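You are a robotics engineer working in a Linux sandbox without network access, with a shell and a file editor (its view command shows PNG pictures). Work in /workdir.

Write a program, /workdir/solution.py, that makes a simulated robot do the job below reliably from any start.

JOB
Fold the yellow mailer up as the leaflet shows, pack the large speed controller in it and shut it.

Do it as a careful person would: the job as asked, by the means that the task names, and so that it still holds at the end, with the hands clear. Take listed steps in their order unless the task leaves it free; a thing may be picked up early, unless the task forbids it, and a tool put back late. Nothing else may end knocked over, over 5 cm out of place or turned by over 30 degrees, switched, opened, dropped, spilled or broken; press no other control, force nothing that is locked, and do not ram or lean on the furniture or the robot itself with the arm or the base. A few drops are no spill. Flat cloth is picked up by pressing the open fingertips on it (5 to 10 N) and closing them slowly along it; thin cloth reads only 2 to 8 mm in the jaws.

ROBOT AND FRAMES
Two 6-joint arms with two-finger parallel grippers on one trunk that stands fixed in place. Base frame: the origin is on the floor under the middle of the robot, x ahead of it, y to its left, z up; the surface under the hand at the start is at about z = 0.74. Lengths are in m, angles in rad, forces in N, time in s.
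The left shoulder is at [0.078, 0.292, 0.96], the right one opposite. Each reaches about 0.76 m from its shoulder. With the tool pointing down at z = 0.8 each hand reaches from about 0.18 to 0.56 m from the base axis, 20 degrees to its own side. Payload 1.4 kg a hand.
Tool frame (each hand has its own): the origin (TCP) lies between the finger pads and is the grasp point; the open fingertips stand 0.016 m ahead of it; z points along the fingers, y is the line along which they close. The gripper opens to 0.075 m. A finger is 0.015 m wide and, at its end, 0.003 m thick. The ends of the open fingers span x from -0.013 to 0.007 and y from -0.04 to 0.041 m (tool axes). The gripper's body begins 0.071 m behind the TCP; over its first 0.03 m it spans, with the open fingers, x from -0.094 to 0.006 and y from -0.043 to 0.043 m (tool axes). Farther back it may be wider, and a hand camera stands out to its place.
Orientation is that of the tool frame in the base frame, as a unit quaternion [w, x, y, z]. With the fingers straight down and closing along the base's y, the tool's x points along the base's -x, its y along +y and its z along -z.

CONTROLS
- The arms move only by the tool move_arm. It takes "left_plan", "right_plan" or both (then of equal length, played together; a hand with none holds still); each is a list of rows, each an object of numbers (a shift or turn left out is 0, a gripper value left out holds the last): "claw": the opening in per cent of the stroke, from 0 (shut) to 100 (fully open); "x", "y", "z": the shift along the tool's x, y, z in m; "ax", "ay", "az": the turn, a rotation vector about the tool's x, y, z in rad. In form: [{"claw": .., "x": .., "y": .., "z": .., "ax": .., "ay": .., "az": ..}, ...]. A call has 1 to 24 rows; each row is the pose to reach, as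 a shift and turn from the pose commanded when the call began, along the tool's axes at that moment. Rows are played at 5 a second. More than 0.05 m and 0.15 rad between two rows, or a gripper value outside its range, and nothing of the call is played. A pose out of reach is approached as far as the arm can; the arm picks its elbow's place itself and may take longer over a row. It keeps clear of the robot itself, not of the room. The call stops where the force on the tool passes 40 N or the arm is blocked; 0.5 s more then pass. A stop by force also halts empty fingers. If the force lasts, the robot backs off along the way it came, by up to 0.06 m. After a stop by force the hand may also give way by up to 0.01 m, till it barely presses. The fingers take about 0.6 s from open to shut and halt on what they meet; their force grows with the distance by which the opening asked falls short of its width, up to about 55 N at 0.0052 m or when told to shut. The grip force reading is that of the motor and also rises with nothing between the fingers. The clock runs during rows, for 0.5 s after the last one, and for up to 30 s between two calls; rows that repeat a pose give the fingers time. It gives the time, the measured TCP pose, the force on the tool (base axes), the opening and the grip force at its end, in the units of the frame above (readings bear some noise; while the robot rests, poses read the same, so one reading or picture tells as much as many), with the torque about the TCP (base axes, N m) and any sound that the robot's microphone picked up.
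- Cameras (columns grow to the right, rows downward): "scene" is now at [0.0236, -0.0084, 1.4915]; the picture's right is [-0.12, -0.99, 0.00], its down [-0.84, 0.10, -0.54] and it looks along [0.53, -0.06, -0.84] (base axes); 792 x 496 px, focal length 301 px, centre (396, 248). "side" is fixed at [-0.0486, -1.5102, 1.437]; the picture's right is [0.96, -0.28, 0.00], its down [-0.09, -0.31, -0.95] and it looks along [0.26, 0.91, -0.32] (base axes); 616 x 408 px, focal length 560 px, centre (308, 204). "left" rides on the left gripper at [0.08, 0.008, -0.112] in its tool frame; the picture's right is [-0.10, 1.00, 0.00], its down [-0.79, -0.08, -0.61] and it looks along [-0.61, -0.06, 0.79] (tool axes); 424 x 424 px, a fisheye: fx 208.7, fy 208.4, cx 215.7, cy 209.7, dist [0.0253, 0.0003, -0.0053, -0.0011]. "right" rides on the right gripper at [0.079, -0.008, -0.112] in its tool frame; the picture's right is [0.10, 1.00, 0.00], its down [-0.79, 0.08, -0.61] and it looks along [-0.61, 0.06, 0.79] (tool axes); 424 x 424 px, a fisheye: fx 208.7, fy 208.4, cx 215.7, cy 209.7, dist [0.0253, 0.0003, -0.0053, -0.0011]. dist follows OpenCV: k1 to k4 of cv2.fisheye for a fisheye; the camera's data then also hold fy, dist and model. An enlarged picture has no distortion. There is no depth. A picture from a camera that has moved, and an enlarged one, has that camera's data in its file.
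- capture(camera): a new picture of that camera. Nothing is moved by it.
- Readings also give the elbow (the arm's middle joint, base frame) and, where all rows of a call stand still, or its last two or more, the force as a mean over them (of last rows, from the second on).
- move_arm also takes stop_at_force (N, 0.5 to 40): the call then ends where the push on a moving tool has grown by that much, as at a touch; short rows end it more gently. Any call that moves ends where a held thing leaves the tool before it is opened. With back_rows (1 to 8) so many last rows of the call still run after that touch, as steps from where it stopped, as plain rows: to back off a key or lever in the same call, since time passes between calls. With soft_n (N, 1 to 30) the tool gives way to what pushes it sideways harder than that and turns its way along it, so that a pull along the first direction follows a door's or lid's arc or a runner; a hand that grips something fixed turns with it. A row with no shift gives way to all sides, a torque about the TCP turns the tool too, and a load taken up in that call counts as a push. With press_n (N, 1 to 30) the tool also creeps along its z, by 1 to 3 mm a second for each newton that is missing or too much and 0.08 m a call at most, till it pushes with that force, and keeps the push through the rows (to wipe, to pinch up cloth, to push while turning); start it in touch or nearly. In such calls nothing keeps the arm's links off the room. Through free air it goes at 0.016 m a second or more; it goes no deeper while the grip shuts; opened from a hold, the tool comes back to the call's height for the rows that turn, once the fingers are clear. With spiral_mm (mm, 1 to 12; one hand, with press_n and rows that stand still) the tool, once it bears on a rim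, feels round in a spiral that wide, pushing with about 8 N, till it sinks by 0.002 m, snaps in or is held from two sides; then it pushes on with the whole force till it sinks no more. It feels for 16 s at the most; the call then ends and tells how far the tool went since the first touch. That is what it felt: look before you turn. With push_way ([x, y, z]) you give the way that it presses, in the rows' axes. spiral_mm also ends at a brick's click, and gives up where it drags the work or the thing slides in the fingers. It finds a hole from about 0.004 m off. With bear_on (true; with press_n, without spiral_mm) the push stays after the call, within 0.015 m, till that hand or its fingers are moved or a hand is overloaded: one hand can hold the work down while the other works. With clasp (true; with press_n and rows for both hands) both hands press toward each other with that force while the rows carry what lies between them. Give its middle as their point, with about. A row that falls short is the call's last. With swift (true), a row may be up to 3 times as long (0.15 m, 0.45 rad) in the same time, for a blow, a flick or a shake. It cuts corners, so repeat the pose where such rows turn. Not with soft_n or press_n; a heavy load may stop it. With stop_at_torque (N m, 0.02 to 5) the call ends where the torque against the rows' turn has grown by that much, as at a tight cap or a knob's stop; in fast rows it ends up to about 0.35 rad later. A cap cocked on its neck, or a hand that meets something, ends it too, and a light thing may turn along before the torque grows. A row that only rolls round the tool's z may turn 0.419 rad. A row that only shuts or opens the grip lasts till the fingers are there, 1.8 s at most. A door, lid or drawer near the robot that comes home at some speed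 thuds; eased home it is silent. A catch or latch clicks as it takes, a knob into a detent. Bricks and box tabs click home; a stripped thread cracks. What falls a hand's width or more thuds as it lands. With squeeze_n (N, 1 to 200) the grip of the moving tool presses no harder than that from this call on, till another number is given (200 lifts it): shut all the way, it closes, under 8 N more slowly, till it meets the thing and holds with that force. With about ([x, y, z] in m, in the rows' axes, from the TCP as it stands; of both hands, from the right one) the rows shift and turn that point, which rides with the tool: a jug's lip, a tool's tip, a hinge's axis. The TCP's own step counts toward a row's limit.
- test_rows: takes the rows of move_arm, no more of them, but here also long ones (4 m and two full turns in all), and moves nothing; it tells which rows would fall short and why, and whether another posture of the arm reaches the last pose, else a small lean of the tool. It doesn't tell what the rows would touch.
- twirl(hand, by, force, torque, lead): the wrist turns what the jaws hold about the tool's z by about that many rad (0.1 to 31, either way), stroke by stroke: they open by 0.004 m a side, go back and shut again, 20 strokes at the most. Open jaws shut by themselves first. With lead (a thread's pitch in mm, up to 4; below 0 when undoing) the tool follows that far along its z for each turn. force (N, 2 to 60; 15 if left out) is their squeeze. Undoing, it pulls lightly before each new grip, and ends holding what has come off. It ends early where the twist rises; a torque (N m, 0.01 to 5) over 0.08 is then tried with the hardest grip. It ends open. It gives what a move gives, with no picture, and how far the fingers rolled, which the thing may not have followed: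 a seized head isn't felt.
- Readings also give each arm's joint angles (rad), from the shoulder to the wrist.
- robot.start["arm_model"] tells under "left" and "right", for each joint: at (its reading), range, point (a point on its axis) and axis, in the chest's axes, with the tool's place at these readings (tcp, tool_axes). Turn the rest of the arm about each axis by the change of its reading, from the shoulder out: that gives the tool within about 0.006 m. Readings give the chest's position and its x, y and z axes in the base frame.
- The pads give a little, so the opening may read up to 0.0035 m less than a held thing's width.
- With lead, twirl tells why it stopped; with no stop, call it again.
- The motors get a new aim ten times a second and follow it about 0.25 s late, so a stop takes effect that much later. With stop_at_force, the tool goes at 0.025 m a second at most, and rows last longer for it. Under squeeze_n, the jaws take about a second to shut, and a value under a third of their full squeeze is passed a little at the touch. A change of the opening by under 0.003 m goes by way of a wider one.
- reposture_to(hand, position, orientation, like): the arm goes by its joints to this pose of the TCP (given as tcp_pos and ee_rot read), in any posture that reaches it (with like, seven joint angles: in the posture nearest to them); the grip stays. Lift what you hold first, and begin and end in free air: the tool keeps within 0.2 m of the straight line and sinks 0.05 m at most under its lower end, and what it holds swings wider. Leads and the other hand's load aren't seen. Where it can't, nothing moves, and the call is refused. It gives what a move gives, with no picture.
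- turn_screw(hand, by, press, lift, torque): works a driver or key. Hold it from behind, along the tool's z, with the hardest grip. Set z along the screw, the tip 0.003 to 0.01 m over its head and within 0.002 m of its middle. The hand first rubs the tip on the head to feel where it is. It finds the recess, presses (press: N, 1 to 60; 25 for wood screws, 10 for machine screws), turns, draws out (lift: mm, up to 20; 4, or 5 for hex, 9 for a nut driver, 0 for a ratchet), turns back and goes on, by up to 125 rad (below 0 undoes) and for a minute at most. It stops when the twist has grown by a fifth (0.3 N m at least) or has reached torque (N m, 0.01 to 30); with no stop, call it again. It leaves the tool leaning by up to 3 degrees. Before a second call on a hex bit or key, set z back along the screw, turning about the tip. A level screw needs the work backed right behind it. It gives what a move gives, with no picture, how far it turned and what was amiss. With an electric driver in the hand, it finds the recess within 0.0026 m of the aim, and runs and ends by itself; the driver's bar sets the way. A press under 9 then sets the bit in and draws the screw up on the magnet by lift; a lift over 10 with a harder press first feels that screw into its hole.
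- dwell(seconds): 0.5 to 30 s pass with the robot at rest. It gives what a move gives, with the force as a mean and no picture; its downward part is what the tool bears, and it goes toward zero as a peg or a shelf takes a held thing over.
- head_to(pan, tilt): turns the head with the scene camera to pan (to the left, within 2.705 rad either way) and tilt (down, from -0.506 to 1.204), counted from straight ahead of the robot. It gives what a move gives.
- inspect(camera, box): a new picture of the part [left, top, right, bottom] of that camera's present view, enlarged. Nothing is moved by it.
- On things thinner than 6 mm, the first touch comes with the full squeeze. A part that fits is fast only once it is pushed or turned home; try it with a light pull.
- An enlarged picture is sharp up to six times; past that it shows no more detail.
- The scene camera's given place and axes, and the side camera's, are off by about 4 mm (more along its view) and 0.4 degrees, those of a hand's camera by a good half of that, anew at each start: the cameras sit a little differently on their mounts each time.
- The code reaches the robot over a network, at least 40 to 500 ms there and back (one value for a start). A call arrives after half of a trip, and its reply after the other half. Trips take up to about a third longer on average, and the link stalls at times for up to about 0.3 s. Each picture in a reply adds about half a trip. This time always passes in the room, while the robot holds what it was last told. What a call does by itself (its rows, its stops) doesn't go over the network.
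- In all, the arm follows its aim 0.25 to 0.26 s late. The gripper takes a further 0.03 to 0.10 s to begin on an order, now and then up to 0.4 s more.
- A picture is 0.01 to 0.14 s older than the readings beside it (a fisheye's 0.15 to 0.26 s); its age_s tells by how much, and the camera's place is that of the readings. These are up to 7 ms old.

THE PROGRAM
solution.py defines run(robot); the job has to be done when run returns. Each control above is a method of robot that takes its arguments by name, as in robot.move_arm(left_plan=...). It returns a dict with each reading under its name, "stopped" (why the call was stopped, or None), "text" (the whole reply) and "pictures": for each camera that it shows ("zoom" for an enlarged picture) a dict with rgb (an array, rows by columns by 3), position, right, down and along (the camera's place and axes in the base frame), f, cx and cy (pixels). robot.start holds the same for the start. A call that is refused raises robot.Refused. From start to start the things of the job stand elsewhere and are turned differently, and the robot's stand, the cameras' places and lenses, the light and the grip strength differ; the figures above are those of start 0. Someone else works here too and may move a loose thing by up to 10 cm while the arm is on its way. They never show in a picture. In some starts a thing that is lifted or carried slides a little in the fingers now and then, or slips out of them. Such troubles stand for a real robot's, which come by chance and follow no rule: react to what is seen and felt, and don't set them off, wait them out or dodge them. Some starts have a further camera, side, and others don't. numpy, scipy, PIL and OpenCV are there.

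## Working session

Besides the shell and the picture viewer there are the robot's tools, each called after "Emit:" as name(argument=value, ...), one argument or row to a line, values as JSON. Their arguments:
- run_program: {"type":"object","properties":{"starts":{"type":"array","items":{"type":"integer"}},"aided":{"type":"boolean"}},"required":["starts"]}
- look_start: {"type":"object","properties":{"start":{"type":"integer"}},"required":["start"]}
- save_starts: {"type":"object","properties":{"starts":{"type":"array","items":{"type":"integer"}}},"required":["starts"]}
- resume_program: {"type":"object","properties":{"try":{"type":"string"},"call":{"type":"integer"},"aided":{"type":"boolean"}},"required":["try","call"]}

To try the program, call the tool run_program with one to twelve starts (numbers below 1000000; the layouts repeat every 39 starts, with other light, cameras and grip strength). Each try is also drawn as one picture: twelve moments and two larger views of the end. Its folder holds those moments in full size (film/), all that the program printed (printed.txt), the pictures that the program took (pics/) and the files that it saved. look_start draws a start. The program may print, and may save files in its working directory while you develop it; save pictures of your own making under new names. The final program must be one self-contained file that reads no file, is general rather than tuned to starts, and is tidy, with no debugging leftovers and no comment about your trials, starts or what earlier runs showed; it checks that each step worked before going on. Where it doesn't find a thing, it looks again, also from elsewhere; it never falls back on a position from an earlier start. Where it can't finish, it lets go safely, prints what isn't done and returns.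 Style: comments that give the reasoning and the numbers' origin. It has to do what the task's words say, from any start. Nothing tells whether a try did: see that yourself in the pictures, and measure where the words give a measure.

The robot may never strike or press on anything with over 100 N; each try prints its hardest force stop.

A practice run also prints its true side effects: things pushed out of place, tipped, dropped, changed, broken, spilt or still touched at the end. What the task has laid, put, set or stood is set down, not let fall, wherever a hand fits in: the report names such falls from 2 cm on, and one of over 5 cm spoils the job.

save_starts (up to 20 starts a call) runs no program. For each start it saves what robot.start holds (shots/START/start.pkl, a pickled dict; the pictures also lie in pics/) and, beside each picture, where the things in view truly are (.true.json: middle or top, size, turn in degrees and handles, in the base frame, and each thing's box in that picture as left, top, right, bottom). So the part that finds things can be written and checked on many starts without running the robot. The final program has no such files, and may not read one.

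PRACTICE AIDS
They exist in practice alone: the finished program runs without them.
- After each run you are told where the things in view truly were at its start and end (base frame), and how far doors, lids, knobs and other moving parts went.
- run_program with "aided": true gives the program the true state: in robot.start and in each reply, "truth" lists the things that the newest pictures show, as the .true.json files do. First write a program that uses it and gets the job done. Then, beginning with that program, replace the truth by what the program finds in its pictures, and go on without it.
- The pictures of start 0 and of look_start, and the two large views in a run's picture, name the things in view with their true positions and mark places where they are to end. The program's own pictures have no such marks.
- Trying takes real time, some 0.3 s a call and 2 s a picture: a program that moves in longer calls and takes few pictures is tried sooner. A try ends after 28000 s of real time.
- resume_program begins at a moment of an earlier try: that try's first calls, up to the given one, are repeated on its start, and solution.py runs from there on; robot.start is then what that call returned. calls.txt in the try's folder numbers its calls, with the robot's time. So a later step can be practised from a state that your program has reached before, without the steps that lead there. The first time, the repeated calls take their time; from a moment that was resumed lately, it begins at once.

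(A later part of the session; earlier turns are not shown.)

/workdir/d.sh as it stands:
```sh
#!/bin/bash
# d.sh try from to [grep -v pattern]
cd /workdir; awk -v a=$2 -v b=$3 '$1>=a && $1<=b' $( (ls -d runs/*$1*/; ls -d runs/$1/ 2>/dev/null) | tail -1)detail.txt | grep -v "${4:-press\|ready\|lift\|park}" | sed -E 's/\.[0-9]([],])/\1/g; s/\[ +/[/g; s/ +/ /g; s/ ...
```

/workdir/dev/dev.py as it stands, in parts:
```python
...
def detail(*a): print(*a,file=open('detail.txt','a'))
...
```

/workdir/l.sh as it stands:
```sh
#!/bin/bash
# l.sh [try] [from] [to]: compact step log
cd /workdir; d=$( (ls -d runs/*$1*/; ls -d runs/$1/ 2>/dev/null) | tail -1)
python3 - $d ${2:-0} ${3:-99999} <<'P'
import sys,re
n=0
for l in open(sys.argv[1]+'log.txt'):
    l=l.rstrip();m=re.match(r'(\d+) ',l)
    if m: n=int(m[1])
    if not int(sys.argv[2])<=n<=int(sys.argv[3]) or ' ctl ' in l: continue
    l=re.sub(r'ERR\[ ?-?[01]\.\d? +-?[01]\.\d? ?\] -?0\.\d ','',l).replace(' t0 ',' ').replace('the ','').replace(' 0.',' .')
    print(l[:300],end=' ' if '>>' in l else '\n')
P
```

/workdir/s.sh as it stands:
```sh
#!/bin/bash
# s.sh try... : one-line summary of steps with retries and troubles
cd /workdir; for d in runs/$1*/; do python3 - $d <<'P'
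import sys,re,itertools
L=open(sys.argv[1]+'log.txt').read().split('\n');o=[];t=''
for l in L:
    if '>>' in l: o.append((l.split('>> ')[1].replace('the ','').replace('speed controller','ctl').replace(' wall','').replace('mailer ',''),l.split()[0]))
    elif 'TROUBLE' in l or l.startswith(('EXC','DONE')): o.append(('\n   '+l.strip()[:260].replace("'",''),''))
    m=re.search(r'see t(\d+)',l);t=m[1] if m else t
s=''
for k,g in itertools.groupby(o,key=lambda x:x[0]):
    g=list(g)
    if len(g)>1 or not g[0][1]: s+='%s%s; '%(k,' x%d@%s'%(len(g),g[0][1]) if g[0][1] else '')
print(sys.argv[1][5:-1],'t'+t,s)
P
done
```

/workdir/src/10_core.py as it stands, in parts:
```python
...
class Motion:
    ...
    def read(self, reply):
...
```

```bash
cd /workdir; cat src/10_core.py; cat dev/dev.py
```

```text
"""Fold the yellow roll-end mailer, pack the speed controller in it and shut it."""
import re
from contextlib import suppress
from functools import cache
from itertools import product

import cv2
import numpy as np
from scipy.ndimage import gaussian_filter1d
from scipy.optimize import least_squares
from scipy.spatial.transform import Rotation

MM = 1e-3
TABLE = 0.74            # height of the table top, from the robot's description
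HANDS = ("left", "right")
OTHER = {"left": "right", "right": "left"}
SIDE = {"left": -1, "right": 1}
STROKE = 75.0           # mm between the fully open fingers
X, Y, Z = np.eye(3)


class Failed(Exception):
    """A step that could not be done; the text says which."""


# ---------------------------------------------------------------- geometry

def unit(v):
    v = np.asarray(v, float)
    return v / (np.linalg.norm(v, axis=-1, keepdims=True) + 1e-12)


def skew(a):
    return np.array([[0, -a[2], a[1]], [a[2], 0, -a[0]], [-a[1], a[0], 0]])


def rot(vector):
    """Rotation matrix of a rotation vector."""
    return cv2.Rodrigues(np.asarray(vector, float))[0]


def rotvec(matrix):
    return Rotation.from_matrix(matrix).as_rotvec()


def turn(axis, degrees):
    return rot(np.asarray(axis) * np.radians(degrees))


def from_quaternion(q):
    return Rotation.from_quat([q[1], q[2], q[3], q[0]]).as_matrix()


def wrap(degrees):
    return (degrees + 180) % 360 - 180


# ---------------------------------------------------------------- one arm

JOINTS = [0, 1, 3, 4, 5, 6]             # the third of the seven readings is a dummy
TIP = np.array([0, 0, 16 * MM])         # the fingertips' end in the tool frame
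# Joint servo stiffness (N m/rad): the wrist is much softer than the rest.
STIFFNESS = np.array([80., 80, 80, 10, 10, 10])
# How far (rad) a joint trails its command through friction, going up and going down, and
# how much more per N m that it bears.  Typical readings; each arm refines them from its own.
TRAIL = np.array([[6.5, 6, 2, 17, 19, 13], [6.5, 10, 9, 16, 18, 14]]) * MM
TRAIL_PER_LOAD = np.array([0, 2.3, 2.3, 0, 0, 0]) * MM
WRIST_LAG = np.array([0, 0, 0, 0.4, 0.4, 0.4])  # rows by which a joint lags behind the others
# Typical difference between a joint and its motor's reading: sag per N m of weight,
# wind-up per rad of trail, and play (rad).  Calibration adds what differs from these.
SAG = np.array([0, 1, 1, 15, 15, 15]) * MM
WIND_UP = -np.array([0.1, 0.08, 0.05, 0.15, 0.15, 0.15])
PLAY = -np.array([2.3, 0, 0, 1, 1.5, 2.5]) * MM
PLAY_TRAIL = np.array([2.5, 2.5, 2.5, 5, 5, 5]) * MM
MIN_ELBOW = 0.55        # the elbow is straight at 0.24 rad, and the arm erratic near there


def winding(trail):
    """The trail that counts for wind-up: in the wrist, only a fifth of what exceeds friction."""
    return trail - np.repeat([0, 0.8], 3) * (trail - np.clip(trail, -0.03, 0.03))


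class Arm:
    """Kinematics of one arm and a learnt correction from its readings to its true pose.

    Poses are those of the fingertips' end.  "Joints" without more said are free of
    wind-up and play: what the motors would read if they pushed neither way.
    """

    def __init__(self, start, name):
        self.name = name
        model = start["arm_model"][name]
        axes, origin = np.array(start["chest axes"]).T, np.array(start["chest position"])
        self.q0 = np.array(model["at"])[JOINTS]
        self.limits = np.array(model["range"])[JOINTS] + [0.07, -0.07]  # room for the lead
        self.limits[2, 0] = MIN_ELBOW
        self.points = np.array(model["point"])[JOINTS] @ axes.T + origin
        self.axes = unit(np.array(model["axis"])[JOINTS] @ axes.T)
        self.R0 = rot(rotvec(axes @ np.array(model["tool_axes"]).T))
        self.p0 = axes @ np.array(model["tcp"]) + origin + self.R0 @ TIP
        camera = Picture(start["pictures"][name])
        self.mount = self.R0.T @ (camera.p - self.p0), self.R0.T @ camera.R
        self.reading = self.q0.copy()
        self.command = self.q0.copy()
        self.stopped = False        # since a stop, the command is known only roughly
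        self.trail = TRAIL.copy()
        self.gap = STROKE
        self.width = start[name + "_width"] / MM
        self.force = np.zeros(3)
        self.sightings = []
        self.errors = np.zeros(self.error_terms(self.q0, np.zeros(6))[2].shape[1])
        self.goal = Goal(name, *self.pose(), self.gap)

    def chain(self, q):
        """Nominal tip pose, Jacobian and joint places at the joint angles q."""
        R, t = np.eye(3), np.zeros(3)
        axes, points = np.empty((6, 3)), np.empty((6, 3))
        for i in range(6):
            axes[i], points[i] = R @ self.axes[i], R @ self.points[i] + t
            R = R @ rot(self.axes[i] * (q[i] - self.q0[i]))
            t = points[i] - R @ self.points[i]
        p = R @ self.p0 + t
        return p, R @ self.R0, np.vstack([np.cross(axes, p - points).T, axes.T]), points

    @staticmethod
    def weight(p, R, J, at):
        """The torque (N m) of the arm's weight on each joint, from what chain gives."""
        masses = ((1.5, (at[1] + at[2]) / 2), (1.0, (at[2] + at[3]) / 2), (0.45, at[4]),
                  (0.4, at[5]), (0.7, p + R @ [-0.044, 0, -0.105]))     # kg, rough guesses
        weight = np.zeros(6)
        for link, (mass, place) in enumerate(masses, start=2):
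            moments = np.cross(place - at[:link], -9.81 * mass * Z)
            weight[:link] += np.sum(moments * J[3:, :link].T, axis=1)
        return weight

    def lead(self, q, way, push):
        """How far the command must lie from q to overcome friction this way and to push."""
        p, R, J, at = self.chain(q)
        load = J[:3].T @ push / STIFFNESS
        # The robot counts as blocked when some 0.14 m or 0.45 rad off its command.
        load /= max(1, np.linalg.norm(J[:3] @ load) / 0.105, np.linalg.norm(J[3:] @ load) / 0.33)
        borne = np.abs(load * STIFFNESS - self.weight(p, R, J, at))
        return load + way * (np.where(way > 0, *self.trail) + TRAIL_PER_LOAD * borne)

    def error_terms(self, q, trail):
        """The expected pose at readings q, and how each unknown error would shift it.

        Columns are scaled to the size that each error may have: the camera's mount (six
        columns, which move the camera alone), the joints' zeros, the arm's foot, the two
        long links, and the joints' sag, wind-up and play.
        """
        p, R, J, at = self.chain(q)
        weight = self.weight(p, R, J, at)
        play, trail = np.tanh(trail / PLAY_TRAIL), winding(trail)
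        shift = J @ (SAG * weight + WIND_UP * trail + PLAY * play)
        nil = np.zeros((3, 3))
        terms = np.hstack([
            np.block([[R * 2.2 * MM, skew(R @ self.mount[0]) @ R * 0.004], [nil, R * 0.004]]),
            J * [0.015, 0.015, 0.015, 0.04, 0.04, 0.04],
            np.block([[np.eye(3) * 0.01, -skew(p - at[0]) * 0.01], [nil, np.eye(3) * 0.01]]),
            np.vstack([np.diff(at[1:4], axis=0).T * 0.005, nil[:, :2]]),
            J * weight * SAG * 0.5, J * trail * 0.05, J * play * PLAY * 0.5])
        return p + shift[:3], rot(shift[3:]) @ R, terms, J

    def true_pose(self, q, trail=np.zeros(6)):
        p, R, terms, J = self.error_terms(q, trail)
        shift = terms[:, 6:] @ self.errors[6:]
        return p + shift[:3], rot(shift[3:]) @ R, J

    def pose(self):
        """Where the fingertips are now."""
        return self.true_pose(self.reading, self.command - self.reading)[:2]

    def camera_pose(self):
        p, R, terms, _ = self.error_terms(self.reading, self.command - self.reading)
        shift = terms @ self.errors
        R = rot(shift[3:]) @ R
        return p + shift[:3] + R @ self.mount[0], R @ self.mount[1]

    def slack(self, trail):
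        """By how much the joints differ from their readings at this trail."""
        return ((WIND_UP + 0.05 * self.errors[-12:-6]) * winding(trail)
                + PLAY * (1 + 0.5 * self.errors[-6:]) * np.tanh(trail / PLAY_TRAIL))

    def joints(self):
        return self.reading + self.slack(self.command - self.reading)

    def learn(self, camera_p, camera_R):
        """Refine the errors with one measured pose of the hand's camera (ridge regression)."""
        p, R, terms, _ = self.error_terms(self.reading, self.command - self.reading)
        seen_R = camera_R @ self.mount[1].T
        miss = np.r_[camera_p - seen_R @ self.mount[0] - p, rotvec(seen_R @ R.T)]
        scale = 1 / np.repeat([0.6 * MM, 0.003], 3)     # scatter that the model leaves
        self.sightings.append((terms * scale[:, None], miss * scale))
        A, b = (np.concatenate(part) for part in zip(*self.sightings))
        self.errors = np.linalg.solve(A.T @ A + np.eye(A.shape[1]), A.T @ b)

    def solve(self, p, R, seed):
        """Joints that truly put the tips at (p, R), or None where there are none."""
        q = np.array(seed)
        for _ in range(30):
            now_p, now_R, J = self.true_pose(q)
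            miss = np.r_[p - now_p, rotvec(R @ now_R.T)]
            step = np.linalg.solve(J.T @ J + 1e-6 * np.eye(6), J.T @ miss)
            q += step * min(1, 0.4 / (np.abs(step).max() + 1e-12))
            if np.abs(miss).max() < 5e-4:
                inside = np.all(q > self.limits[:, 0]) and np.all(q < self.limits[:, 1])
                return q if inside else None
            q[2] = max(q[2], 0.35)
        return None


class Goal:
    """A pose for a hand's fingertips, the gap (mm) between them and a force (N) to exert."""

    def __init__(self, hand, p, R, gap=0, push=(0, 0, 0)):
        self.hand, self.R, self.gap = hand, R, gap
        self.p, self.push = np.array(p, float), np.array(push, float)

    def but(self, shift=(0, 0, 0), **changes):
        """The same goal, shifted by so many mm and with these fields changed."""
        return Goal(**{**vars(self), "p": self.p + np.asarray(shift) * MM, **changes})

    def toward(self, other, part):
        return other.but(p=self.p + part * (other.p - self.p),
                         R=rot(part * rotvec(other.R @ self.R.T)) @ self.R,
                         push=self.push + part * (other.push - self.push))


# ---------------------------------------------------------------- both arms in motion

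class Motion:
    """Plays paths of the fingertips, leading each joint by its friction."""

    def __init__(self, robot):
        self.robot = robot
        self.arms = {name: Arm(robot.start, name) for name in HANDS}
        self.options = {}           # for the next call of move_arm
        self.heard = []
        self.carrying = False

    def reach(self, goal, seed=None):
        arm = self.arms[goal.hand]
        return arm.solve(goal.p, goal.R, arm.joints() if seed is None else seed)

    def must_reach(self, goal, seed=None):
        joints = self.reach(goal, seed)
        if joints is None:
            raise Failed(f"the {goal.hand} hand cannot reach {goal.p.round(3).tolist()}")
        return joints

    def move(self, speed, *paths, free=False):
        """Take a hand along straight lines through a list of goals, at speed mm/s.

        The paths of two hands have equally many goals and keep step.
        """
        paths = [[path] if isinstance(path, Goal) else path for path in paths]
        arms = [self.arms[path[0].hand] for path in paths]
        tracks = [[(arm.joints(), arm.goal)] for arm in arms]
        for goals in zip(*paths):
            legs = [(track[-1][1], goal) for track, goal in zip(tracks, goals)]
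            # A turn counts as the way of a point 100 mm from the tips; rows last 0.2 s.
            rows = max(max(np.linalg.norm(b.p - a.p) / (0.2 * speed * MM),
                           np.linalg.norm(rotvec(b.R @ a.R.T)) / min(0.002 * speed, 0.12))
                       for a, b in legs)
            rows = max(1, int(np.ceil(rows - 0.1)))
            for track, (a, b) in zip(tracks, legs):
                for row in range(1, rows + 1):
                    between = a.toward(b, row / rows)
                    track.append((self.must_reach(between, track[-1][0]), between))
        self.follow({arm.name: track[1:] for arm, track in zip(arms, tracks)}, free)

    def swing(self, *goals):
        """Take hands through free air to their goals, joint by joint."""
        ways = [(goal, self.arms[goal.hand].joints(), self.must_reach(goal)) for goal in goals]
        rows = 3 + int(max(np.linalg.norm(end - now) for _, now, end in ways) / 0.16)
        parts = (1 - np.cos(np.pi * np.arange(1, rows + 1) / rows)) / 2
        # The fingers close only when they are well away from what they may have been round.
        self.follow({goal.hand: [(now + part * (end - now), goal if part > 0.5 else
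                                  goal.but(gap=max(goal.gap, self.arms[goal.hand].gap)))
                                 for part in parts] for goal, now, end in ways}, free=True)
        for goal in goals:
            if self.arms[goal.hand].stopped:
                self.restate_command(goal.hand)

    def grip(self, h, gap, **options):
        """Work the fingers alone."""
        arm = self.arms[h]
        arm.goal = arm.goal.but(gap=gap)
        self.play({h: [(arm.command, gap)]}, **options)

    def wait(self, seconds):
        self.read(self.robot.dwell(seconds=seconds))

    def restate_command(self, h):
        """Rows count from the last command, which a stop resets: give it again outright."""
        arm = self.arms[h]
        p, R = arm.chain(arm.command)[:2]
        try:
            self.read(self.robot.reposture_to(
                hand=h, position=(p - R @ TIP).tolist(),
                orientation=np.roll(Rotation.from_matrix(R).as_quat(), 1).tolist()))
            arm.stopped = False
        except self.robot.Refused:
            pass            # nothing has moved; the next swing tries again

    def settle(self, *hands, within=1.2):
        """Repeat the last goals till the tips are within so many mm of them."""
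        for _ in range(3):
            arms = [self.arms[h] for h in hands]
            off = [a.goal for a in arms if np.linalg.norm(a.pose()[0] - a.goal.p) > within * MM]
            if off:
                self.move(60, *off, free=True)

    def follow(self, tracks, free):
        """Turn joint tracks into commands that allow for friction and force, and play them.

        Where a track ends in free air, what it misses by corrects the arm's idea of friction.
        """
        plans, last_ways = {}, {}
        for h, track in tracks.items():
            arm = self.arms[h]
            # A first row takes up the slack; the last step is eased out and then held.
            track = [(arm.joints(), arm.goal.but(gap=track[0][1].gap))] + track
            track.insert(-1, (0.25 * track[-2][0] + 0.75 * track[-1][0], track[-1][1]))
            rates = np.gradient([q for q, _ in track], axis=0)
            ways = np.clip(rates / 0.0005, -1, 1)
            rates[[0, -1]] = 0
            plans[h] = []
            for (q, goal), way, rate in zip(track, ways, rates):
                lead = arm.lead(q, way, goal.push)
                plans[h].append((q + lead - arm.slack(lead) + WRIST_LAG * rate, goal.gap))
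            plans[h].append(plans[h][-1])
            arm.goal, last_ways[h] = track[-1][1], ways[-1]
        count = len(next(iter(plans.values())))
        for part in np.array_split(np.arange(count), -(-count // 24)):
            self.play({h: [plan[i] for i in part] for h, plan in plans.items()})
        for h, way in last_ways.items() if free else ():
            short = np.clip((tracks[h][-1][0] - self.arms[h].joints()) * way, -0.008, 0.008)
            self.arms[h].trail += 0.4 * short * [way == 1, way == -1]

    def play(self, plans, **options):
        """One call of move_arm with rows given as (commanded joints, gap)."""
        calls = {}
        for h, plan in plans.items():
            arm = self.arms[h]
            stations = [(*arm.chain(q)[:2], gap) for q, gap in [(arm.command, arm.gap), *plan]]
            p0, R0, _ = stations[0]
            calls[h + "_plan"] = rows = []
            for (last_p, last_R, last_gap), (p, R, gap) in zip(stations, stations[1:]):
                step = np.r_[R0.T @ (p - R @ TIP - p0) + TIP, rotvec(R0.T @ R)]
                rows.append(dict(zip(("x", "y", "z", "ax", "ay", "az"), map(float, step))))
                if gap != last_gap:
                    rows[-1]["claw"] = float(100 * gap / STROKE)
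                # Swift rows may turn by over 0.15 rad, which a change of lead can need.
                if (np.linalg.norm(rotvec(last_R.T @ R)) > 0.145
                        or np.linalg.norm(p - last_p) > 0.045):
                    options["swift"] = True
        reply = self.robot.move_arm(**calls, **options, **self.options)
        for h, plan in plans.items():
            self.arms[h].command, self.arms[h].gap = plan[-1]
        self.options = {}
        self.read(reply)
        self.heard += re.findall(r"heard: (\w+)", reply["text"])
        if reply["stopped"] or "out of reach" in reply["text"]:
            # A stop resets the commands of both arms, also of one that only holds.
            row = re.search(r"row (\d+)", str(reply["stopped"]))
            rest = {h: plan[int(row.group(1)) - 1 if row else -1:] or plan[-1:]
                    for h, plan in plans.items()}
            count = len(next(iter(rest.values())))
            for h, arm in self.arms.items():
                rest.setdefault(h, [(arm.command, arm.gap)] * count)
                arm.command, arm.stopped = arm.reading.copy(), True
            if "held thing left" in str(reply["stopped"]) and not self.carrying:
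                # Card that gives way between the fingers reads as a lost thing: go on.
                self.ramp({h: plan[0] for h, plan in rest.items()})
                return self.play(rest)
            for arm in self.arms.values():
                arm.goal = Goal(arm.name, *arm.pose(), arm.gap)
            raise Failed(reply["stopped"] or "a hand fell short")

    def ramp(self, rows):
        """Bring the commands to these (joints, gap) in a few steps, however far off they are."""
        plans = {}
        for h, (q, gap) in rows.items():
            arm = self.arms[h]
            plans[h] = [(arm.command + part * (q - arm.command), gap) for part in (0.2, 0.6, 1)]
            arm.gap = -1        # a stop halts the fingers too, so they are told afresh
        self.play(plans)

    def read(self, reply):
        for h, arm in self.arms.items():
            # The TCP's place is given ten times finer than the joint angles: use both.
            q = np.array(reply[h + "_joint angles"])[JOINTS]
            p, R, J, _ = arm.chain(q)
            miss = np.array(reply[h + "_tcp_pos"]) + R @ TIP - p
            arm.reading = q + J[:3].T @ np.linalg.solve(J[:3] @ J[:3].T + 0.01 * np.eye(3), miss)
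            arm.width = reply[h + "_width"] / MM
            arm.force = np.array(reply[h + "_contact_force"])

# ================= development only
import pickle, json, os, time, traceback
np.set_printoptions(precision=1, suppress=True, linewidth=200)
_LOG=None;SEEN_A={};SEEN_P={};CKS={}
import lzma
def log(*a):
    global _LOG
    if _LOG is None: _LOG=open('log.txt','a')
    print(*[round(float(x),3) if isinstance(x,(float,np.floating)) else x for x in a],file=_LOG,flush=True)
SHORT={'front wall':'F','back wall':'B','lid':'lid','tuck flap':'flap'}
for s_ in('left','right'):
    for a_,b_ in {'outer wall':'O','wall top':'T','inner wall':'I','front ear':'fe','back ear':'be','lid wing':'w'}.items(): SHORT[s_+' '+a_]=s_[0]+b_
class Spy:
    def __init__(s,robot,n=0):
        s.r=robot;s.start=robot.start;s.Refused=robot.Refused;s.n=n;s.truth=robot.start.get('truth');s.clock=0;s.last=None
    def __getattr__(s,name):
        f=getattr(s.r,name)
        def g(**k):
            r=f(**k);s.n+=1
            if r.get('truth'): s.truth=r['truth']
            s.clock=r.get('clock',s.clock)
            if name in('move_arm','dwell'):
                s.last=r
                ex=[l for l in r['text'].split('\n') if not l.startswith(('clock','left_','right_','chest','head','left joints','right joints'))]
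                ex=[e[:200 if 'reach' in e else 45 if 'held thing' in e else 90] for e in ex if not e.startswith('stops so far')]
                if ex: log('  !!',s.n,ex)
            return r
        return g
class Dev(Folder):
    rec=None;options={}
    def __init__(s,robot):
        super().__init__(Spy(robot));s.rec=[]
    def save(s,name=None):
        d={k:v for k,v in vars(s).items() if k not in('robot','rec','table')}
        def plain(o):
            if type(o).__module__==Folder.__module__: return ('__obj__',type(o).__name__,plain(vars(o)))
            if isinstance(o,dict): return {k:plain(v) for k,v in o.items() if k!='rgb'}
            if isinstance(o,list): return [plain(v) for v in o]
            return o
        if s.table and 'table' not in CKS: CKS['table']=plain(s.table)
        CKS[s.robot.n]=pickle.dumps(plain(d))
        if name: log('CHECKPOINT',name,'call',s.robot.n,'t',s.robot.clock)
    @classmethod
    def load(cls,robot,path):
        if isinstance(path,str): n,d=pickle.load(open('/workdir/runs/'+path,'rb'))
        else:
            import glob;n=path[1];C=pickle.loads(lzma.decompress(open('/workdir/runs/%s/cks.pkl'%path[0],'rb').read()));d=pickle.loads(C[n]);d['table']=C.get('table')
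        def back(o):
            if isinstance(o,tuple) and len(o)==3 and isinstance(o[0],str) and o[0]=='__obj__':
                x=object.__new__(globals()[o[1]]);vars(x).update(back(o[2]));return x
            if isinstance(o,dict): return {k:back(v) for k,v in o.items()}
            if isinstance(o,list): return [back(v) for v in o]
            return o
        s=object.__new__(cls);vars(s).update(back(d));s.robot=Spy(robot,n);s.rec=[];s.heard=[];s.carrying=False
        for a in s.arms.values():
            if not hasattr(a,'stopped'): a.stopped=False
        return s
    def true(s):
        T={t['name']:t for t in s.robot.truth or []}
        A={SHORT[n[14:]]:t['now'] for n,t in T.items() if 'now' in t and n[14:] in SHORT}
        return T,A
    def more_truth(s,names):
        for n in sorted(names):
            if n not in[LONG[k] for k in s.true()[1]]:
                had=s.robot.truth;u,v=s.scene.project(s.place.to_base(panel_corners(s.folds)[list(PANELS).index(n)].mean(0)))
                s.robot.inspect(camera='scene',box=[int(u-12),int(v-10),int(u+12),int(v+10)]);s.robot.truth=had+s.robot.truth
    def close_up(s,*a):
        s.robot.pic=super().close_up(*a);return s.robot.pic
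    def hand_picture(s,h):
        p=super().hand_picture(h)
        if s.arms[h].gap>50: s.keep('hand',p,place=vars(s.controller))
        return p
    def keep(s,kind,pic,**k):
        pickle.dump(dict(pic={**vars(pic),'rgb':pic.rgb.astype('u1')},truth=s.true(),**k),open('%s_%04d.pkl'%(kind,s.robot.n),'wb'))
    def find_blank(s):
        super().find_blank();m=s.true()[0].get('yellow mailer')
        if m: s.offset=s.place.origin[:2]-m['centre'][:2]
        log(s.robot.n,'blank %.3f %.3f %.1f'%(s.place.x,s.place.y,s.place.yaw),s.offset*1000 if m else '');s.save()
    def find_controller(s):
        try: super().find_controller()
        finally: s.keep('ctl',s.robot.pic,place=vars(s.controller) if s.controller else None)
        c=s.true()[0].get('large speed controller');p=s.controller
        log(s.robot.n,'ctl %.3f %.3f %.0f'%(p.x,p.y,p.yaw),(c['centre'],c['yaw'],c['tilt']) if c else '');s.save()
    def lay_out(s,*a):
        if not(RESUME and len(s.arms['right'].sightings)>4): super().lay_out(*a)
    def raise_front(s):
        if s.folds['back']<65: super().raise_front()
    def fold_back(s):
        if s.folds['right back ear']<30: super().fold_back()
    def fold_side(s,h):
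        if not(RESUME and s.folds['left outer']>80): super().fold_side(h)
    def fold_ears(s,h):
        if s.folds['right outer']<25: super().fold_ears(h)
    def clear_controller(s,*a):
        if not(s.folds['left wing']>80 and s.controller.near(s.place,60,180)): super().clear_controller(*a)
    def pack(s):
        if s.folds['flap']<20: super().pack()
    def shift(s,st):
        s.shifts=getattr(s,'shifts',0)+1 if getattr(s,'run',0)==RESUME else 1;s.run=RESUME
        if RESUME and(s.shifts==1 and s.folds['front']>10 or s.shifts==2 and s.folds['back']>65 or s.folds['right back ear']>30): return
        super().shift(st)
    def survey(s):
        if RESUME: return
        super().survey();s.keep('table',s.scene,place=vars(s.place),ctl=vars(s.controller));log('table %.2f %.2f'%(s.table.near,s.table.right),['%.3f %.3f'%(p.x,p.y) for p in s.stations()])
    def see(s,*ch):
        before=dict(place=vars(s.place),folds=dict(s.folds),choices=ch);err=None
        try: super().see(*ch)
        except Failed as e: err=e
        if s.robot.truth: s.more_truth({k for g in ch if g for k in g[0]})
        s.keep('see',s.robot.pic,offset=getattr(s,'offset',0),**before);T,A=s.true();m=T.get('yellow mailer');o=''
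        if m:
            tp=Place(*(m['centre'][:2]+s.offset),m['yaw']);o='ERR%s %.1f t%s '%(tp.to_own(s.place.origin)[:2],wrap(s.place.yaw-tp.yaw),m['tilt'])+' '.join('%s:%.0f/%.0f'%(k,s.folds[LONG[k]],v) for k,v in A.items() if abs(s.folds[LONG[k]]-v)>3.5)
            if TRUST:
                if err or not s.place.near(tp,2,1): s.place=tp;s.folds=before['folds']
                s.folds.update({LONG[k]:v for k,v in A.items()});err=None
        log(s.robot.n,'see t%.0f %.3f %.3f %.1f'%(s.robot.clock,s.place.x,s.place.y,s.place.yaw),' '.join('%s=%.0f'%(k,s.folds[n]) for k,n in LONG.items() if abs(s.folds[n]-SEEN_F.get(n,0))>2.5),o);SEEN_F.update({n:v for n,v in s.folds.items() if abs(v-SEEN_F.get(n,0))>2.5});s.save()
        if err: raise err
    def ensure(s,what,done,step,look,*a):
        def logged():
            log(s.robot.n,'>>',what);s.save()
            try: step()
            except Exception as e: log('  TROUBLE',[f.name for f in traceback.extract_tb(e.__traceback__)[1:-1]],repr(e)[:70]);raise
        super().ensure(what,done,logged,look,*a)
    def calibrate(s,h,n):
        a=s.arms[h];g=s.at(h,(118,0,6),hand(360,35,-8),place=Place(.34,.065,-90));q=s.reach(g)
        super().calibrate(h,n);log(s.robot.n,'cal',h,len(a.sightings),'moved',((a.true_pose(q)[0]-g.p)*1000).round(),'res %.1f'%np.abs([A@a.errors-b for A,b in a.sightings] or 0).max())
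    def tell(s,label='',only=None):
        s.save();T,A=s.true();m=T.get('yellow mailer');o=''
        if m and s.place: o='m%s %.0f t%s'%(np.round(s.place.to_own(m['centre'])).astype(int).tolist(),m['yaw']-s.place.yaw,m['tilt'])
        tips=' '.join('%s%s'%(h[0].upper(),np.round(s.place.to_own(a.pose()[0]),1).tolist())+'f%s'%np.round(a.force@s.place.R).astype(int).tolist()+('w%.0f g%.0f'%(a.width,s.robot.last[h+'_grasp_force'] if s.robot.last else 0) if a.width>2 else '') for h,a in s.arms.items() if a.pose()[0][2]<0.96 and np.linalg.norm(a.pose()[0]-SEEN_P.get(h,0))>.0015 or a.pose()[0][2]<0.85 and a.width>2);SEEN_P.update({h:a.pose()[0] for h,a in s.arms.items()})
        detail(s.robot.n,label,tips.replace(', ',','),o.replace(', ',','),' '.join(f'{k}={v:.1f}' if abs(v)<5 else f'{k}={v:.0f}' for k,v in sorted(A.items()) if abs(v-SEEN_A.get(k,0))>.8));SEEN_A.update({k:v for k,v in A.items() if abs(v-SEEN_A.get(k,0))>.8})
    def snap(s,label='',cams=('side','scene'),at=(0,20,40),rad=0.15):
        p=s.place.to_base(at);ims=[]
        for c in cams:
            if c in HANDS: im=s.robot.capture(camera=c)['pictures'][c]['rgb']
            else:
                if c=='side' and not hasattr(s,'sidecam'): s.sidecam=Picture(s.robot.capture(camera='side')['pictures']['side'])
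                cam=s.scene if c=='scene' else s.sidecam
                u,v=cam.project(p);r=rad*cam.focal[0]/((p-cam.p)@cam.R[:,2]);W,H=cam.size
                im=s.robot.inspect(camera=c,box=[int(max(0,u-r)),int(max(0,v-r*.66)),int(min(W,u+r)),int(min(H,v+r*.66))])['pictures']['zoom']['rgb']
            ims.append(cv2.resize(np.asarray(im),None,fx=400/im.shape[0],fy=400/im.shape[0],interpolation=cv2.INTER_AREA))
        im=np.ascontiguousarray((255*(np.hstack(ims)[...,::-1]/255.)**.75).astype('u1'));cv2.putText(im,f'{s.robot.n} {label}',(5,25),0,.9,(255,255,0),2)
        cv2.imwrite(f'snap_{s.robot.n:04d}.jpg',im);s.tell('snap '+str(label))
    def follow(s,tracks,*a,**k):
        super().follow(tracks,*a,**k)
        fr=[f for f in traceback.extract_stack()[:-1] if f.name not in('move','swing','follow','work','settle')][-1]
        s.tell('%s:%d'%(fr.name,fr.lineno)+''.join(' lag%s'%np.round((s.arms[h].pose()[0]-s.arms[h].goal.p)@s.place.R*1000).astype(int) for h in tracks)) if s.place else 0
        if fr.name=='tuck' and s.arms['right'].goal.push.any() and s.robot.truth:
            r=s.robot.last;p=Picture(r['pictures']['right']) if 'right' in r['pictures'] else Bench.hand_picture(s,'right');p.p,p.R=s.arms['right'].camera_pose();s.keep('tuck',p,place=vars(s.place),folds=s.folds,offset=s.offset)
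def detail(*a): print(*a,file=open('detail.txt','a'))
LONG={'F':'front','B':'back','lid':'lid','flap':'flap',**{h[0]+b:h+' '+a for h in HANDS for a,b in{'outer':'O','top':'T','inner':'I','front ear':'fe','back ear':'be','wing':'w'}.items()}};SEEN_F={};TRUST=True
def run(robot):
    j=Dev.load(robot,RESUME) if RESUME else Dev(robot)
    try: experiment(j);log('DONE')
    except Exception as e: log('EXC',[(f.name,f.lineno) for f in traceback.extract_tb(e.__traceback__)[1:]],repr(e)[:200])
    open('cks.pkl','wb').write(lzma.compress(pickle.dumps(CKS),preset=1))
RESUME=None;ANG={};SKIP=[]
```

```bash
cd /workdir; ./s.sh 087; ls runs | tail -12; ls runs/087_start17; nproc
```

```text
087_start0 t832 pry up front x4@157; 
   TROUBLE [stroke, slide, move, follow, follow] Failed(stopped in row 4 (left hand): the force on the tool passed its; slide on x2@259; 
   TROUBLE [step, poke_ear, move] Failed(the left hand cannot reach [0.31, 0.205, 0.755]); 
   TROUBLE [step, poke_ear, move] Failed(the left hand cannot reach [0.31, 0.204, 0.755]); 
   TROUBLE [step, poke_ear, move] Failed(the left hand cannot reach [0.309, 0.203, 0.755]); 
   EXC [(experiment, 2063), (do_job, 1888), (fold_ears, 1997), (fold_ears, 1573), (ensure, 2027), (ensure, 1121)] Failed(could not turn in the left ears: the left hand cannot reach [0.309, 0.203, 0.755]); 
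087_start17 t1064 
   TROUBLE [set_aside, set_controller_down, move, follow, follow, play, g, call] Refused(row 2 steps farther than a row can; nothing moved); pry up front x4@174; lock left x3@352; 
   EXC [(experiment, 2063), (do_job, 1888), (fold_side, 1995), (fold_side, 1677), (ensure, 2027), (ensure, 1121)] Failed(could not lock the left wall: it did not stay so); 
087_start2 t951 pry up front x2@145; 
   TROUBLE [pry, pry, move, follow, follow] Failed(stopped in row 4 (left hand): the force on the tool passed its; 
   TROUBLE [pry, pry, move, follow, follow] Failed(stopped in row 9 (left hand): the force on the tool passed its; pry up front x4@184; fold back x2@255; slide on x2@292; turn in right ears x2@312; turn in left ears x3@340; 
   EXC [(experiment, 2063), (do_job, 1888), (fold_ears, 1997), (fold_ears, 1573), (ensure, 2027), (ensure, 1121)] Failed(could not turn in the left ears: it did not stay so); 
087_start23 t1271 loosen back x3@98; pry up front x2@181; 
   TROUBLE [pry, pry, move, follow, follow] Failed(stopped in row 6 (left hand): the force on the tool passed its; pry up front x3@206; slide on x2@288; turn in right ears x2@311; 
   TROUBLE [step, tuck, move] Failed(the right hand cannot reach [0.479, 0.093, 0.958]); 
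   DONE; 
087_start27 t1141 pry up front x4@144; 
   DONE; 
087_start34 t874 pry up front x4@156; lock right x3@290; 
   EXC [(experiment, 2063), (do_job, 1888), (fold_side, 1995), (fold_side, 1677), (ensure, 2027), (ensure, 1121)] Failed(could not lock the right wall: it did not stay so); 
087_start5 t819 pry up front x6@149; slide on x2@260; 
   TROUBLE [step, poke_ear, move] Failed(the left hand cannot reach [0.307, 0.203, 0.755]); 
   TROUBLE [step, poke_ear, move] Failed(the left hand cannot reach [0.308, 0.203, 0.755]); 
   TROUBLE [step, poke_ear, move] Failed(the left hand cannot reach [0.308, 0.203, 0.755]); 
   EXC [(experiment, 2063), (do_job, 1888), (fold_ears, 1997), (fold_ears, 1573), (ensure, 2027), (ensure, 1121)] Failed(could not turn in the left ears: the left hand cannot reach [0.308, 0.203, 0.755]); 
087_start8 t1305 
   TROUBLE [stroke, slide, move, follow, follow] Failed(stopped in row 3 (left hand): the force on the tool passed its; 
   TROUBLE [stroke, slide, move, follow, follow] Failed(stopped in row 10 (left hand): the force on the tool passed it; slide into reach x2@79; pry up front x4@195; slide on x3@289; 
   TROUBLE [step] Failed(the finger slipped on the flap); 
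   DONE; 
087_start9 t850 pry up front x4@145; slide on x2@232; turn in left ears x3@278; 
   EXC [(experiment, 2063), (do_job, 1888), (fold_ears, 1997), (fold_ears, 1573), (ensure, 2027), (ensure, 1121)] Failed(could not turn in the left ears: it did not stay so); 
084_start16
085_start16
086_start16
087_start0
087_start17
087_start2
087_start23
087_start27
087_start34
087_start5
087_start8
087_start9
calls.txt
cks.pkl
ctl_0006.pkl
ctl_0043.pkl
ctl_0059.pkl
ctl_0072.pkl
ctl_0081.pkl
ctl_0275.pkl
ctl_0309.pkl
detail.txt
film
film.png
hand_0026.pkl
hand_0045.pkl
log.txt
pics
printed.txt
see_0116.pkl
see_0127.pkl
see_0138.pkl
see_0150.pkl
see_0165.pkl
see_0174.pkl
see_0185.pkl
see_0197.pkl
see_0209.pkl
see_0220.pkl
see_0237.pkl
see_0246.pkl
see_0262.pkl
see_0274.pkl
see_0292.pkl
see_0308.pkl
see_0347.pkl
see_0373.pkl
see_0400.pkl
see_0421.pkl
solution.py
table_0006.pkl
2
```

```bash
cd /workdir; ./d.sh 087_start34 288 318 "ready\|lift\|park"; echo; ./d.sh 087_start17 309 374 "ready\|lift\|park"
```

```text
291 step649 lag[1 0 0] L[-155,-25,95]f[-1,0,1] m[1,2,1] -1 t0 
292 press067 lag[0 2 1] L[-35,-14,76]f[-2,-3,1] m[1,2,1] -1 t0 
293 press068 lag[-1 -2 -1] L[-36,-17,11]f[0,1,2] m[1,2,1] -1 t0 
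294 press070 lag[2 -1 1] L[-34,-17,6]f[-2,-1,21] m[1,2,1] -1 t0 
295 square_wall586 lag[1 0 -1] R[164,96,128]f[0,-6,0] m[1,2,1] -1 t0 
296 square_wall587 lag[0 0 0] R[93,96,99]f[2,-6,0] m[1,2,1] -1 t0 
297 square_wall588 lag[2 19 2] R[95,60,108]f[-2,8,-1] m[1,2,1] -1 t0 B=89 flap=-6 lid=-0.9 rw=12
299 square_wall590 lag[0 2 3] R[164,87,136]f[0,1,0] m[2,2,1] -1 t0 B=84 rw=1.5
300 square_wall586 lag[-1 2 2] R[131,-80,67]f[-1,3,-1] m[2,2,1] -1 t0 
301 square_wall587 lag[3 -2 -2] R[65,-84,33]f[3,-2,2] m[2,2,1] -1 t0 
302 square_wall588 lag[-1 -1 2] R[60,-53,41]f[3,-5,2] m[2,2,1] -1 t0 F=93
304 square_wall590 lag[-1 3 2] R[130,-76,68]f[-2,1,-2] m[1,2,1] -1 t0 F=87
305 raise_side598 lag[0 1 1] R[190,-29,56]f[0,-2,1]w45 m[2,2,1] -1 t0 
306 raise_side599 lag[-2 1 3] R[188,-28,26]f[0,0,2]w45 m[2,2,1] -1 t0 
307 raise_side600 lag[1 2 1] R[191,-28,24]f[0,0,3]w45 m[2,2,1] -1 t0 
308 raise_side600 lag[-1 -1 -1] R[190,-30,22]f[0,0,0]w45 m[2,2,1] -1 t0 
309 raise_side600 lag[0 -1 0] R[190,-30,23]f[-1,2,-2]w45 m[2,2,1] -1 t0 
310 raise_side601 lag[13 3 -8] R[177,-27,18]f[7,-1,0]w45 g1 m[1,2,1] -1 t0 rI=3.6 rT=-2.3
311 raise_side602 lag[-9 -2 6] R[69,-31,117]f[2,-4,1]w45 m[1,2,1] -1 t0 
312 raise_side604 lag[0 0 -2] R[168,-30,112]f[-1,0,-3]w45 m[1,2,1] -1 t0 rI=20 rT=0.1
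313 step658 lag[1 -3 -1] R[161,-22,39]f[2,-3,1] m[1,2,1] -1 t0 
314 step659 lag[0 -16 -14] lag[1 0 1] R[70,-34,28]f[2,-2,0]w35 m[1,2,1] -1 t0 
316 step667 lag[0 1 0] L[-166,-24,105]f[1,4,0] R[69,-34,28]f[2,-2,1]w35 m[1,2,1] -1 t0 
317 latch631 lag[2 -4 -4] R[68,-23,11]f[5,-2,0]w36 m[2,1,1] -1 t0 F=82
318 latch632 lag[5 -4 -2] R[85,-22,6]f[1,0,12]w8 m[1,0,1] -1 t0 B=83 F=84 rfe=80

310 step649 lag[0 -3 -1] L[-156,-29,94]f[0,-2,0] m[4,-2,1] 
311 press067 lag[0 -2 0] L[-36,-17,75]f[-3,-2,1] m[4,-2,1] 
312 press068 lag[-1 -2 -2] L[-36,-18,10]f[0,1,1] m[4,-2,1] 
313 press070 lag[0 0 2] L[-36,-15,7]f[0,1,20] m[4,-2,1] 
314 square_wall586 lag[2 1 0] R[165,92,131]f[-1,-7,0] m[4,-2,1] 
315 square_wall587 lag[-1 0 -1] R[93,91,100]f[3,-6,0] m[4,-2,1] 
316 square_wall588 lag[2 18 1] R[96,59,106]f[-2,8,-2] m[4,-2,1] B=89 flap=-6 lid=-0.8 rw=12
318 square_wall590 lag[1 1 1] R[164,86,134]f[0,1,-3] m[4,-3,1] B=87 rw=1.4
319 square_wall586 lag[0 0 -1] R[132,-81,64]f[0,4,-2] m[4,-3,1] 
320 square_wall587 lag[1 0 0] R[62,-82,35]f[3,-2,3] m[4,-3,1] 
321 square_wall588 lag[-2 -1 2] R[60,-54,41]f[3,-6,4] m[4,-2,1] F=93
323 square_wall590 lag[0 2 2] R[132,-78,69]f[-3,1,-2] m[4,-2,1] F=88
324 raise_side598 lag[0 1 1] R[191,-29,56]f[-1,-3,1]w45 m[4,-2,1] 
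325 raise_side599 lag[-1 -1 1] R[190,-31,24]f[-1,0,2]w45 m[4,-2,1] 
326 raise_side600 lag[0 1 0] R[191,-28,24]f[-1,-3,2]w45 m[4,-2,1] 
327 raise_side600 lag[0 1 1] R[191,-28,24]f[1,3,-3]w45 m[4,-2,1] 
328 raise_side600 lag[0 -1 -1] R[191,-30,22]f[0,0,2]w45 m[4,-2,1] 
329 raise_side601 lag[4 3 -2] R[168,-26,24]f[2,1,-3]w45 g1 m[4,-2,1] rI=13 rO=3.0 rT=2.0
330 raise_side602 lag[-4 1 4] R[74,-28,115]f[3,-4,1]w45 m[4,-2,1] rI=20 rO=76 rT=7 rfe=88
331 raise_side604 lag[-1 1 2] R[167,-29,115]f[-1,0,-3]w44 m[4,-2,1] rI=12 rT=1.3 rfe=85
332 step658 lag[0 1 0] R[161,-18,41]f[2,-4,1] m[4,-2,1] rO=38
333 step659 lag[-4 -1 -2] lag[1 1 2] R[66,-19,41]f[2,0,5]w35 g1 m[4,-2,1] F=87 rI=26 rO=90 rT=90 rbe=90 rfe=90
335 step667 lag[0 -1 0] L[-166,-26,105]f[1,3,-1] R[66,-20,40]f[2,1,6]w35 m[3,-2,1] rT=94
336 latch631 lag[0 0 3] R[67,-19,18]f[4,-2,3]w35 g1 m[4,-2,1] rI=48 rT=98
339 latch632 lag[-4 -2 -2] R[76,-20,6]f[0,-2,11]w13 m[0,-1,1] -1 t0 rI=97 rO=90 rT=83
340 latch637 lag[-1 3 6] R[75,-16,16]f[-3,3,-1]w15 m[2,-1,1] 
341 latch638 lag[-1 2 5] R[75,-17,14]f[0,1,2]w30 m[2,-1,1] 
342 latch639 lag[-1 3 6] R[75,-16,90]f[0,0,-3]w30 m[2,-1,1] 
343 latch640 lag[-2 2 6] R[204,-36,115]f[-3,4,0]w30 m[2,-1,1] 
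348 press067 lag[0 0 0] R[78,-11,87]f[4,-4,0] m[4,-2,1] 
349 press068 lag[0 1 0] R[78,-11,64]f[-1,0,3] m[4,-2,1] 
350 press070 lag[-1 0 -1] R[77,-11,57]f[-1,3,13] m[4,-2,2] rI=94 rT=86
353 step649 lag[1 1 0] R[156,-25,95]f[3,-5,0] m[4,-2,1] 
354 press067 lag[0 0 -1] R[35,-16,75]f[4,-4,0] m[4,-2,1] 
355 press068 lag[0 -3 -1] R[36,-18,11]f[1,0,1] m[4,-2,1] 
356 press070 lag[-2 -2 0] R[34,-17,5]f[-1,0,15] m[4,-2,1] 
357 raise_side598 lag[0 0 1] L[-191,-29,56]f[1,-1,2]w44 m[4,-2,1] 
358 raise_side599 lag[1 -1 0] L[-190,-30,23]f[0,0,2]w44 m[4,-2,1] 
359 raise_side601 lag[-14 1 -7] L[-178,-28,19]f[-6,1,-2]w44 g2 m[4,-2,1] lI=5 lT=-1.7
360 raise_side602 lag[7 -2 8] L[-72,-31,119]f[-1,2,0]w44 m[4,-2,1] 
361 raise_side604 lag[0 -1 0] L[-168,-30,113]f[2,-2,0]w44 m[4,-2,1] lI=18
362 step658 lag[1 -2 0] L[-160,-20,40]f[-1,-1,1] m[4,-2,1] lT=-0.8
363 step659 lag[4 -13 -8] lag[-1 -2 0] L[-66,-30,34]f[-1,0,3]w36 m[4,-2,1] 
365 step667 lag[0 0 0] L[-66,-31,34]f[-1,0,2]w36 R[166,-25,105]f[-2,4,-1] m[4,-2,1] 
366 latch631 lag[-1 -4 -2] L[-68,-22,13]f[-3,-2,0]w36 m[4,-2,1] 
367 latch632 lag[-2 -8 -1] L[-82,-26,6]f[1,-1,13]w10 m[5,-2,1] lfe=84
368 latch637 lag[1 0 2] L[-81,-18,12]f[2,2,-1]w15 m[5,-2,1] 
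369 latch638 lag[2 1 2] L[-88,-18,12]f[2,3,-2]w75 m[5,-2,1] 
370 latch639 lag[1 0 1] L[-89,-18,86]f[0,0,-2]w75 m[5,-2,1] 
371 latch640 lag[1 1 1] L[-211,-38,111]f[2,3,0]w75 m[5,-2,1] 
374 step649 lag[-1 2 1] R[155,-24,96]f[2,-4,0] m[4,-3,1] 
```

```bash
cd /workdir; for d in runs/08[2-7]_start*; do python3 - $d <<'P'
import sys,re
A={}
try: L=open(sys.argv[1]+'/detail.txt').read().split('\n')
except: sys.exit()
prev=''
for i,l in enumerate(L):
    if 'raise_side' in l and 'raise_side' in L[i+1] and 'raise_side' in L[i+2] and 'raise_side' not in L[i+3]:
        h='l' if ' L[' in l else 'r'
        print(sys.argv[1][5:],l.split()[0],h,{k:A.get(h+k) for k in 'OTI'},re.sub(r' +',' ',re.search(r'lag\[.*?\]',L[i-1])[0]),re.sub(r' +',' ',re.sub(r'm\[.*t0','',l[l.index('lag'):])))
    for k,v in re.findall(r'(\w+)=(-?[\d.]+)',l): A[k]=float(v)
P
done; ./l.sh 087_start34 100 145; ./l.sh 087_start34 290 400
```

```text
083_start16 275 r {'O': 0.3, 'T': -0.2, 'I': 8.0} lag[0 0 0] lag[ 6 1 -5] R[170.4,-28.5,21.5]f[2,2,-3]w45 g0 rI=11 rO=1.4 rT=1.1
083_start16 310 l {'O': -0.0, 'T': 0.8, 'I': 8.0} lag[-1 0 0] lag[-8 0 -4] L[-172.2,-30.1,22.4]f[-3,0,-2]w46 g0 lI=10 lO=1.3
083_start9 296 r {'O': None, 'T': -0.0, 'I': 7.0} lag[1 0 0] lag[ 4 0 -4] R[168.2,-29.8,22.6]f[1,1,-2]w45 g1 rI=12 rO=2.2 rT=1.7
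087_start17 329 r {'O': 0.7, 'T': -0.1, 'I': 8.0} lag[ 0 -1 -1] lag[ 4 3 -2] R[168.0,-26.9,24.8]f[2,1,-3]w45 g1 rI=13 rO=3.0 rT=2.0
087_start17 359 l {'O': 0.0, 'T': 0.6, 'I': 7.0} lag[ 1 -1 0] lag[-14 1 -7] L[-178.0,-28.5,19.7]f[-6,1,-2]w44 g2 lI=5 lT=-1.7
087_start17 382 l {'O': 0.0, 'T': -0.8, 'I': 18.0} lag[ 0 -1 0] lag[-2 1 0] L[-166.1,-29.1,27.0]f[-2,3,-2]w46 g0 lI=20 lO=1.0 lT=1.6
087_start23 382 r {'O': None, 'T': 1.0, 'I': 8.0} lag[1 0 0] lag[ 6 1 -5] R[169.8,-29.2,21.6]f[1,3,-1]w45 g0 rI=12 rO=1.6
087_start23 409 l {'O': None, 'T': 0.9, 'I': 5.0} lag[1 0 0] lag[-8 4 -3] L[-172.0,-25.6,23.1]f[-5,2,-3]w45 g1 lI=8 lO=2.2
087_start27 302 r {'O': None, 'T': -0.2, 'I': 8.0} lag[0 0 0] lag[ 4 0 -3] R[168.1,-29.6,23.4]f[1,-1,-2]w46 g0 rI=12 rO=2.5 rT=1.7
087_start27 339 l {'O': 0.0, 'T': 1.0, 'I': 8.0} lag[ 0 0 -1] lag[-7 0 -3] L[-170.9,-29.3,24.0]f[-4,2,-1]w45 g1 lI=11 lO=1.3
087_start34 310 r {'O': -0.2, 'T': -0.2, 'I': 6.0} lag[ 0 -1 0] lag[13 3 -8] R[177.3,-27.2,18.8]f[7,-1,0]w45 g1 rI=3.6 rT=-2.3
087_start34 343 r {'O': -0.2, 'T': 0.1, 'I': 20.0} lag[0 1 0] lag[ 1 0 -1] R[164.6,-30.2,25.3]f[1,1,-2]w45 g0 rT=1.9
087_start8 372 r {'O': 0.2, 'T': -0.3, 'I': 7.0} lag[ 0 0 -1] lag[ 6 2 -4] R[169.5,-27.7,22.3]f[1,2,-2]w46 g0 rI=11 rO=1.4 rT=1.3
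087_start8 406 l {'O': -0.0, 'T': 0.7, 'I': 7.0} lag[0 0 0] lag[-4 1 -4] L[-168.5,-28.6,22.3]f[-4,3,-2]w45 g0 lI=10 lO=2.9 lT=1.8
111 see t200 .351 .064 -88.3 B=6 t0
111 >> loosen left wall 122 see t223 .352 .064 -88.1 lI=7 t0
122 >> loosen right wall 134 see t248 .353 .062 -88.2 rI=8 t0
134 >> lift back wall 290 >> lock right wall 324 see t712 .398 .067 -88.5 F=84 rT=6 rI=12 rfe=80 rI:12/20 rT:6/0
324 >> lock right wall 357 see t799 .399 .059 -87.7 rO=49 rT=43 rI=63 rT:43/27 rI:63/76 rfe:81/85
357 >> lock right wall 384 see t874 .403 .057 -86.4 B=84 rT:45/30 rI:65/76 rfe:81/85
EXC [('experiment', 2063), ('do_job', 1888), ('fold_side', 1995), ('fold_side', 1677), ('ensure', 2027), ('ensure', 1121)] Failed('could not lock right wall: it did not stay so')
```

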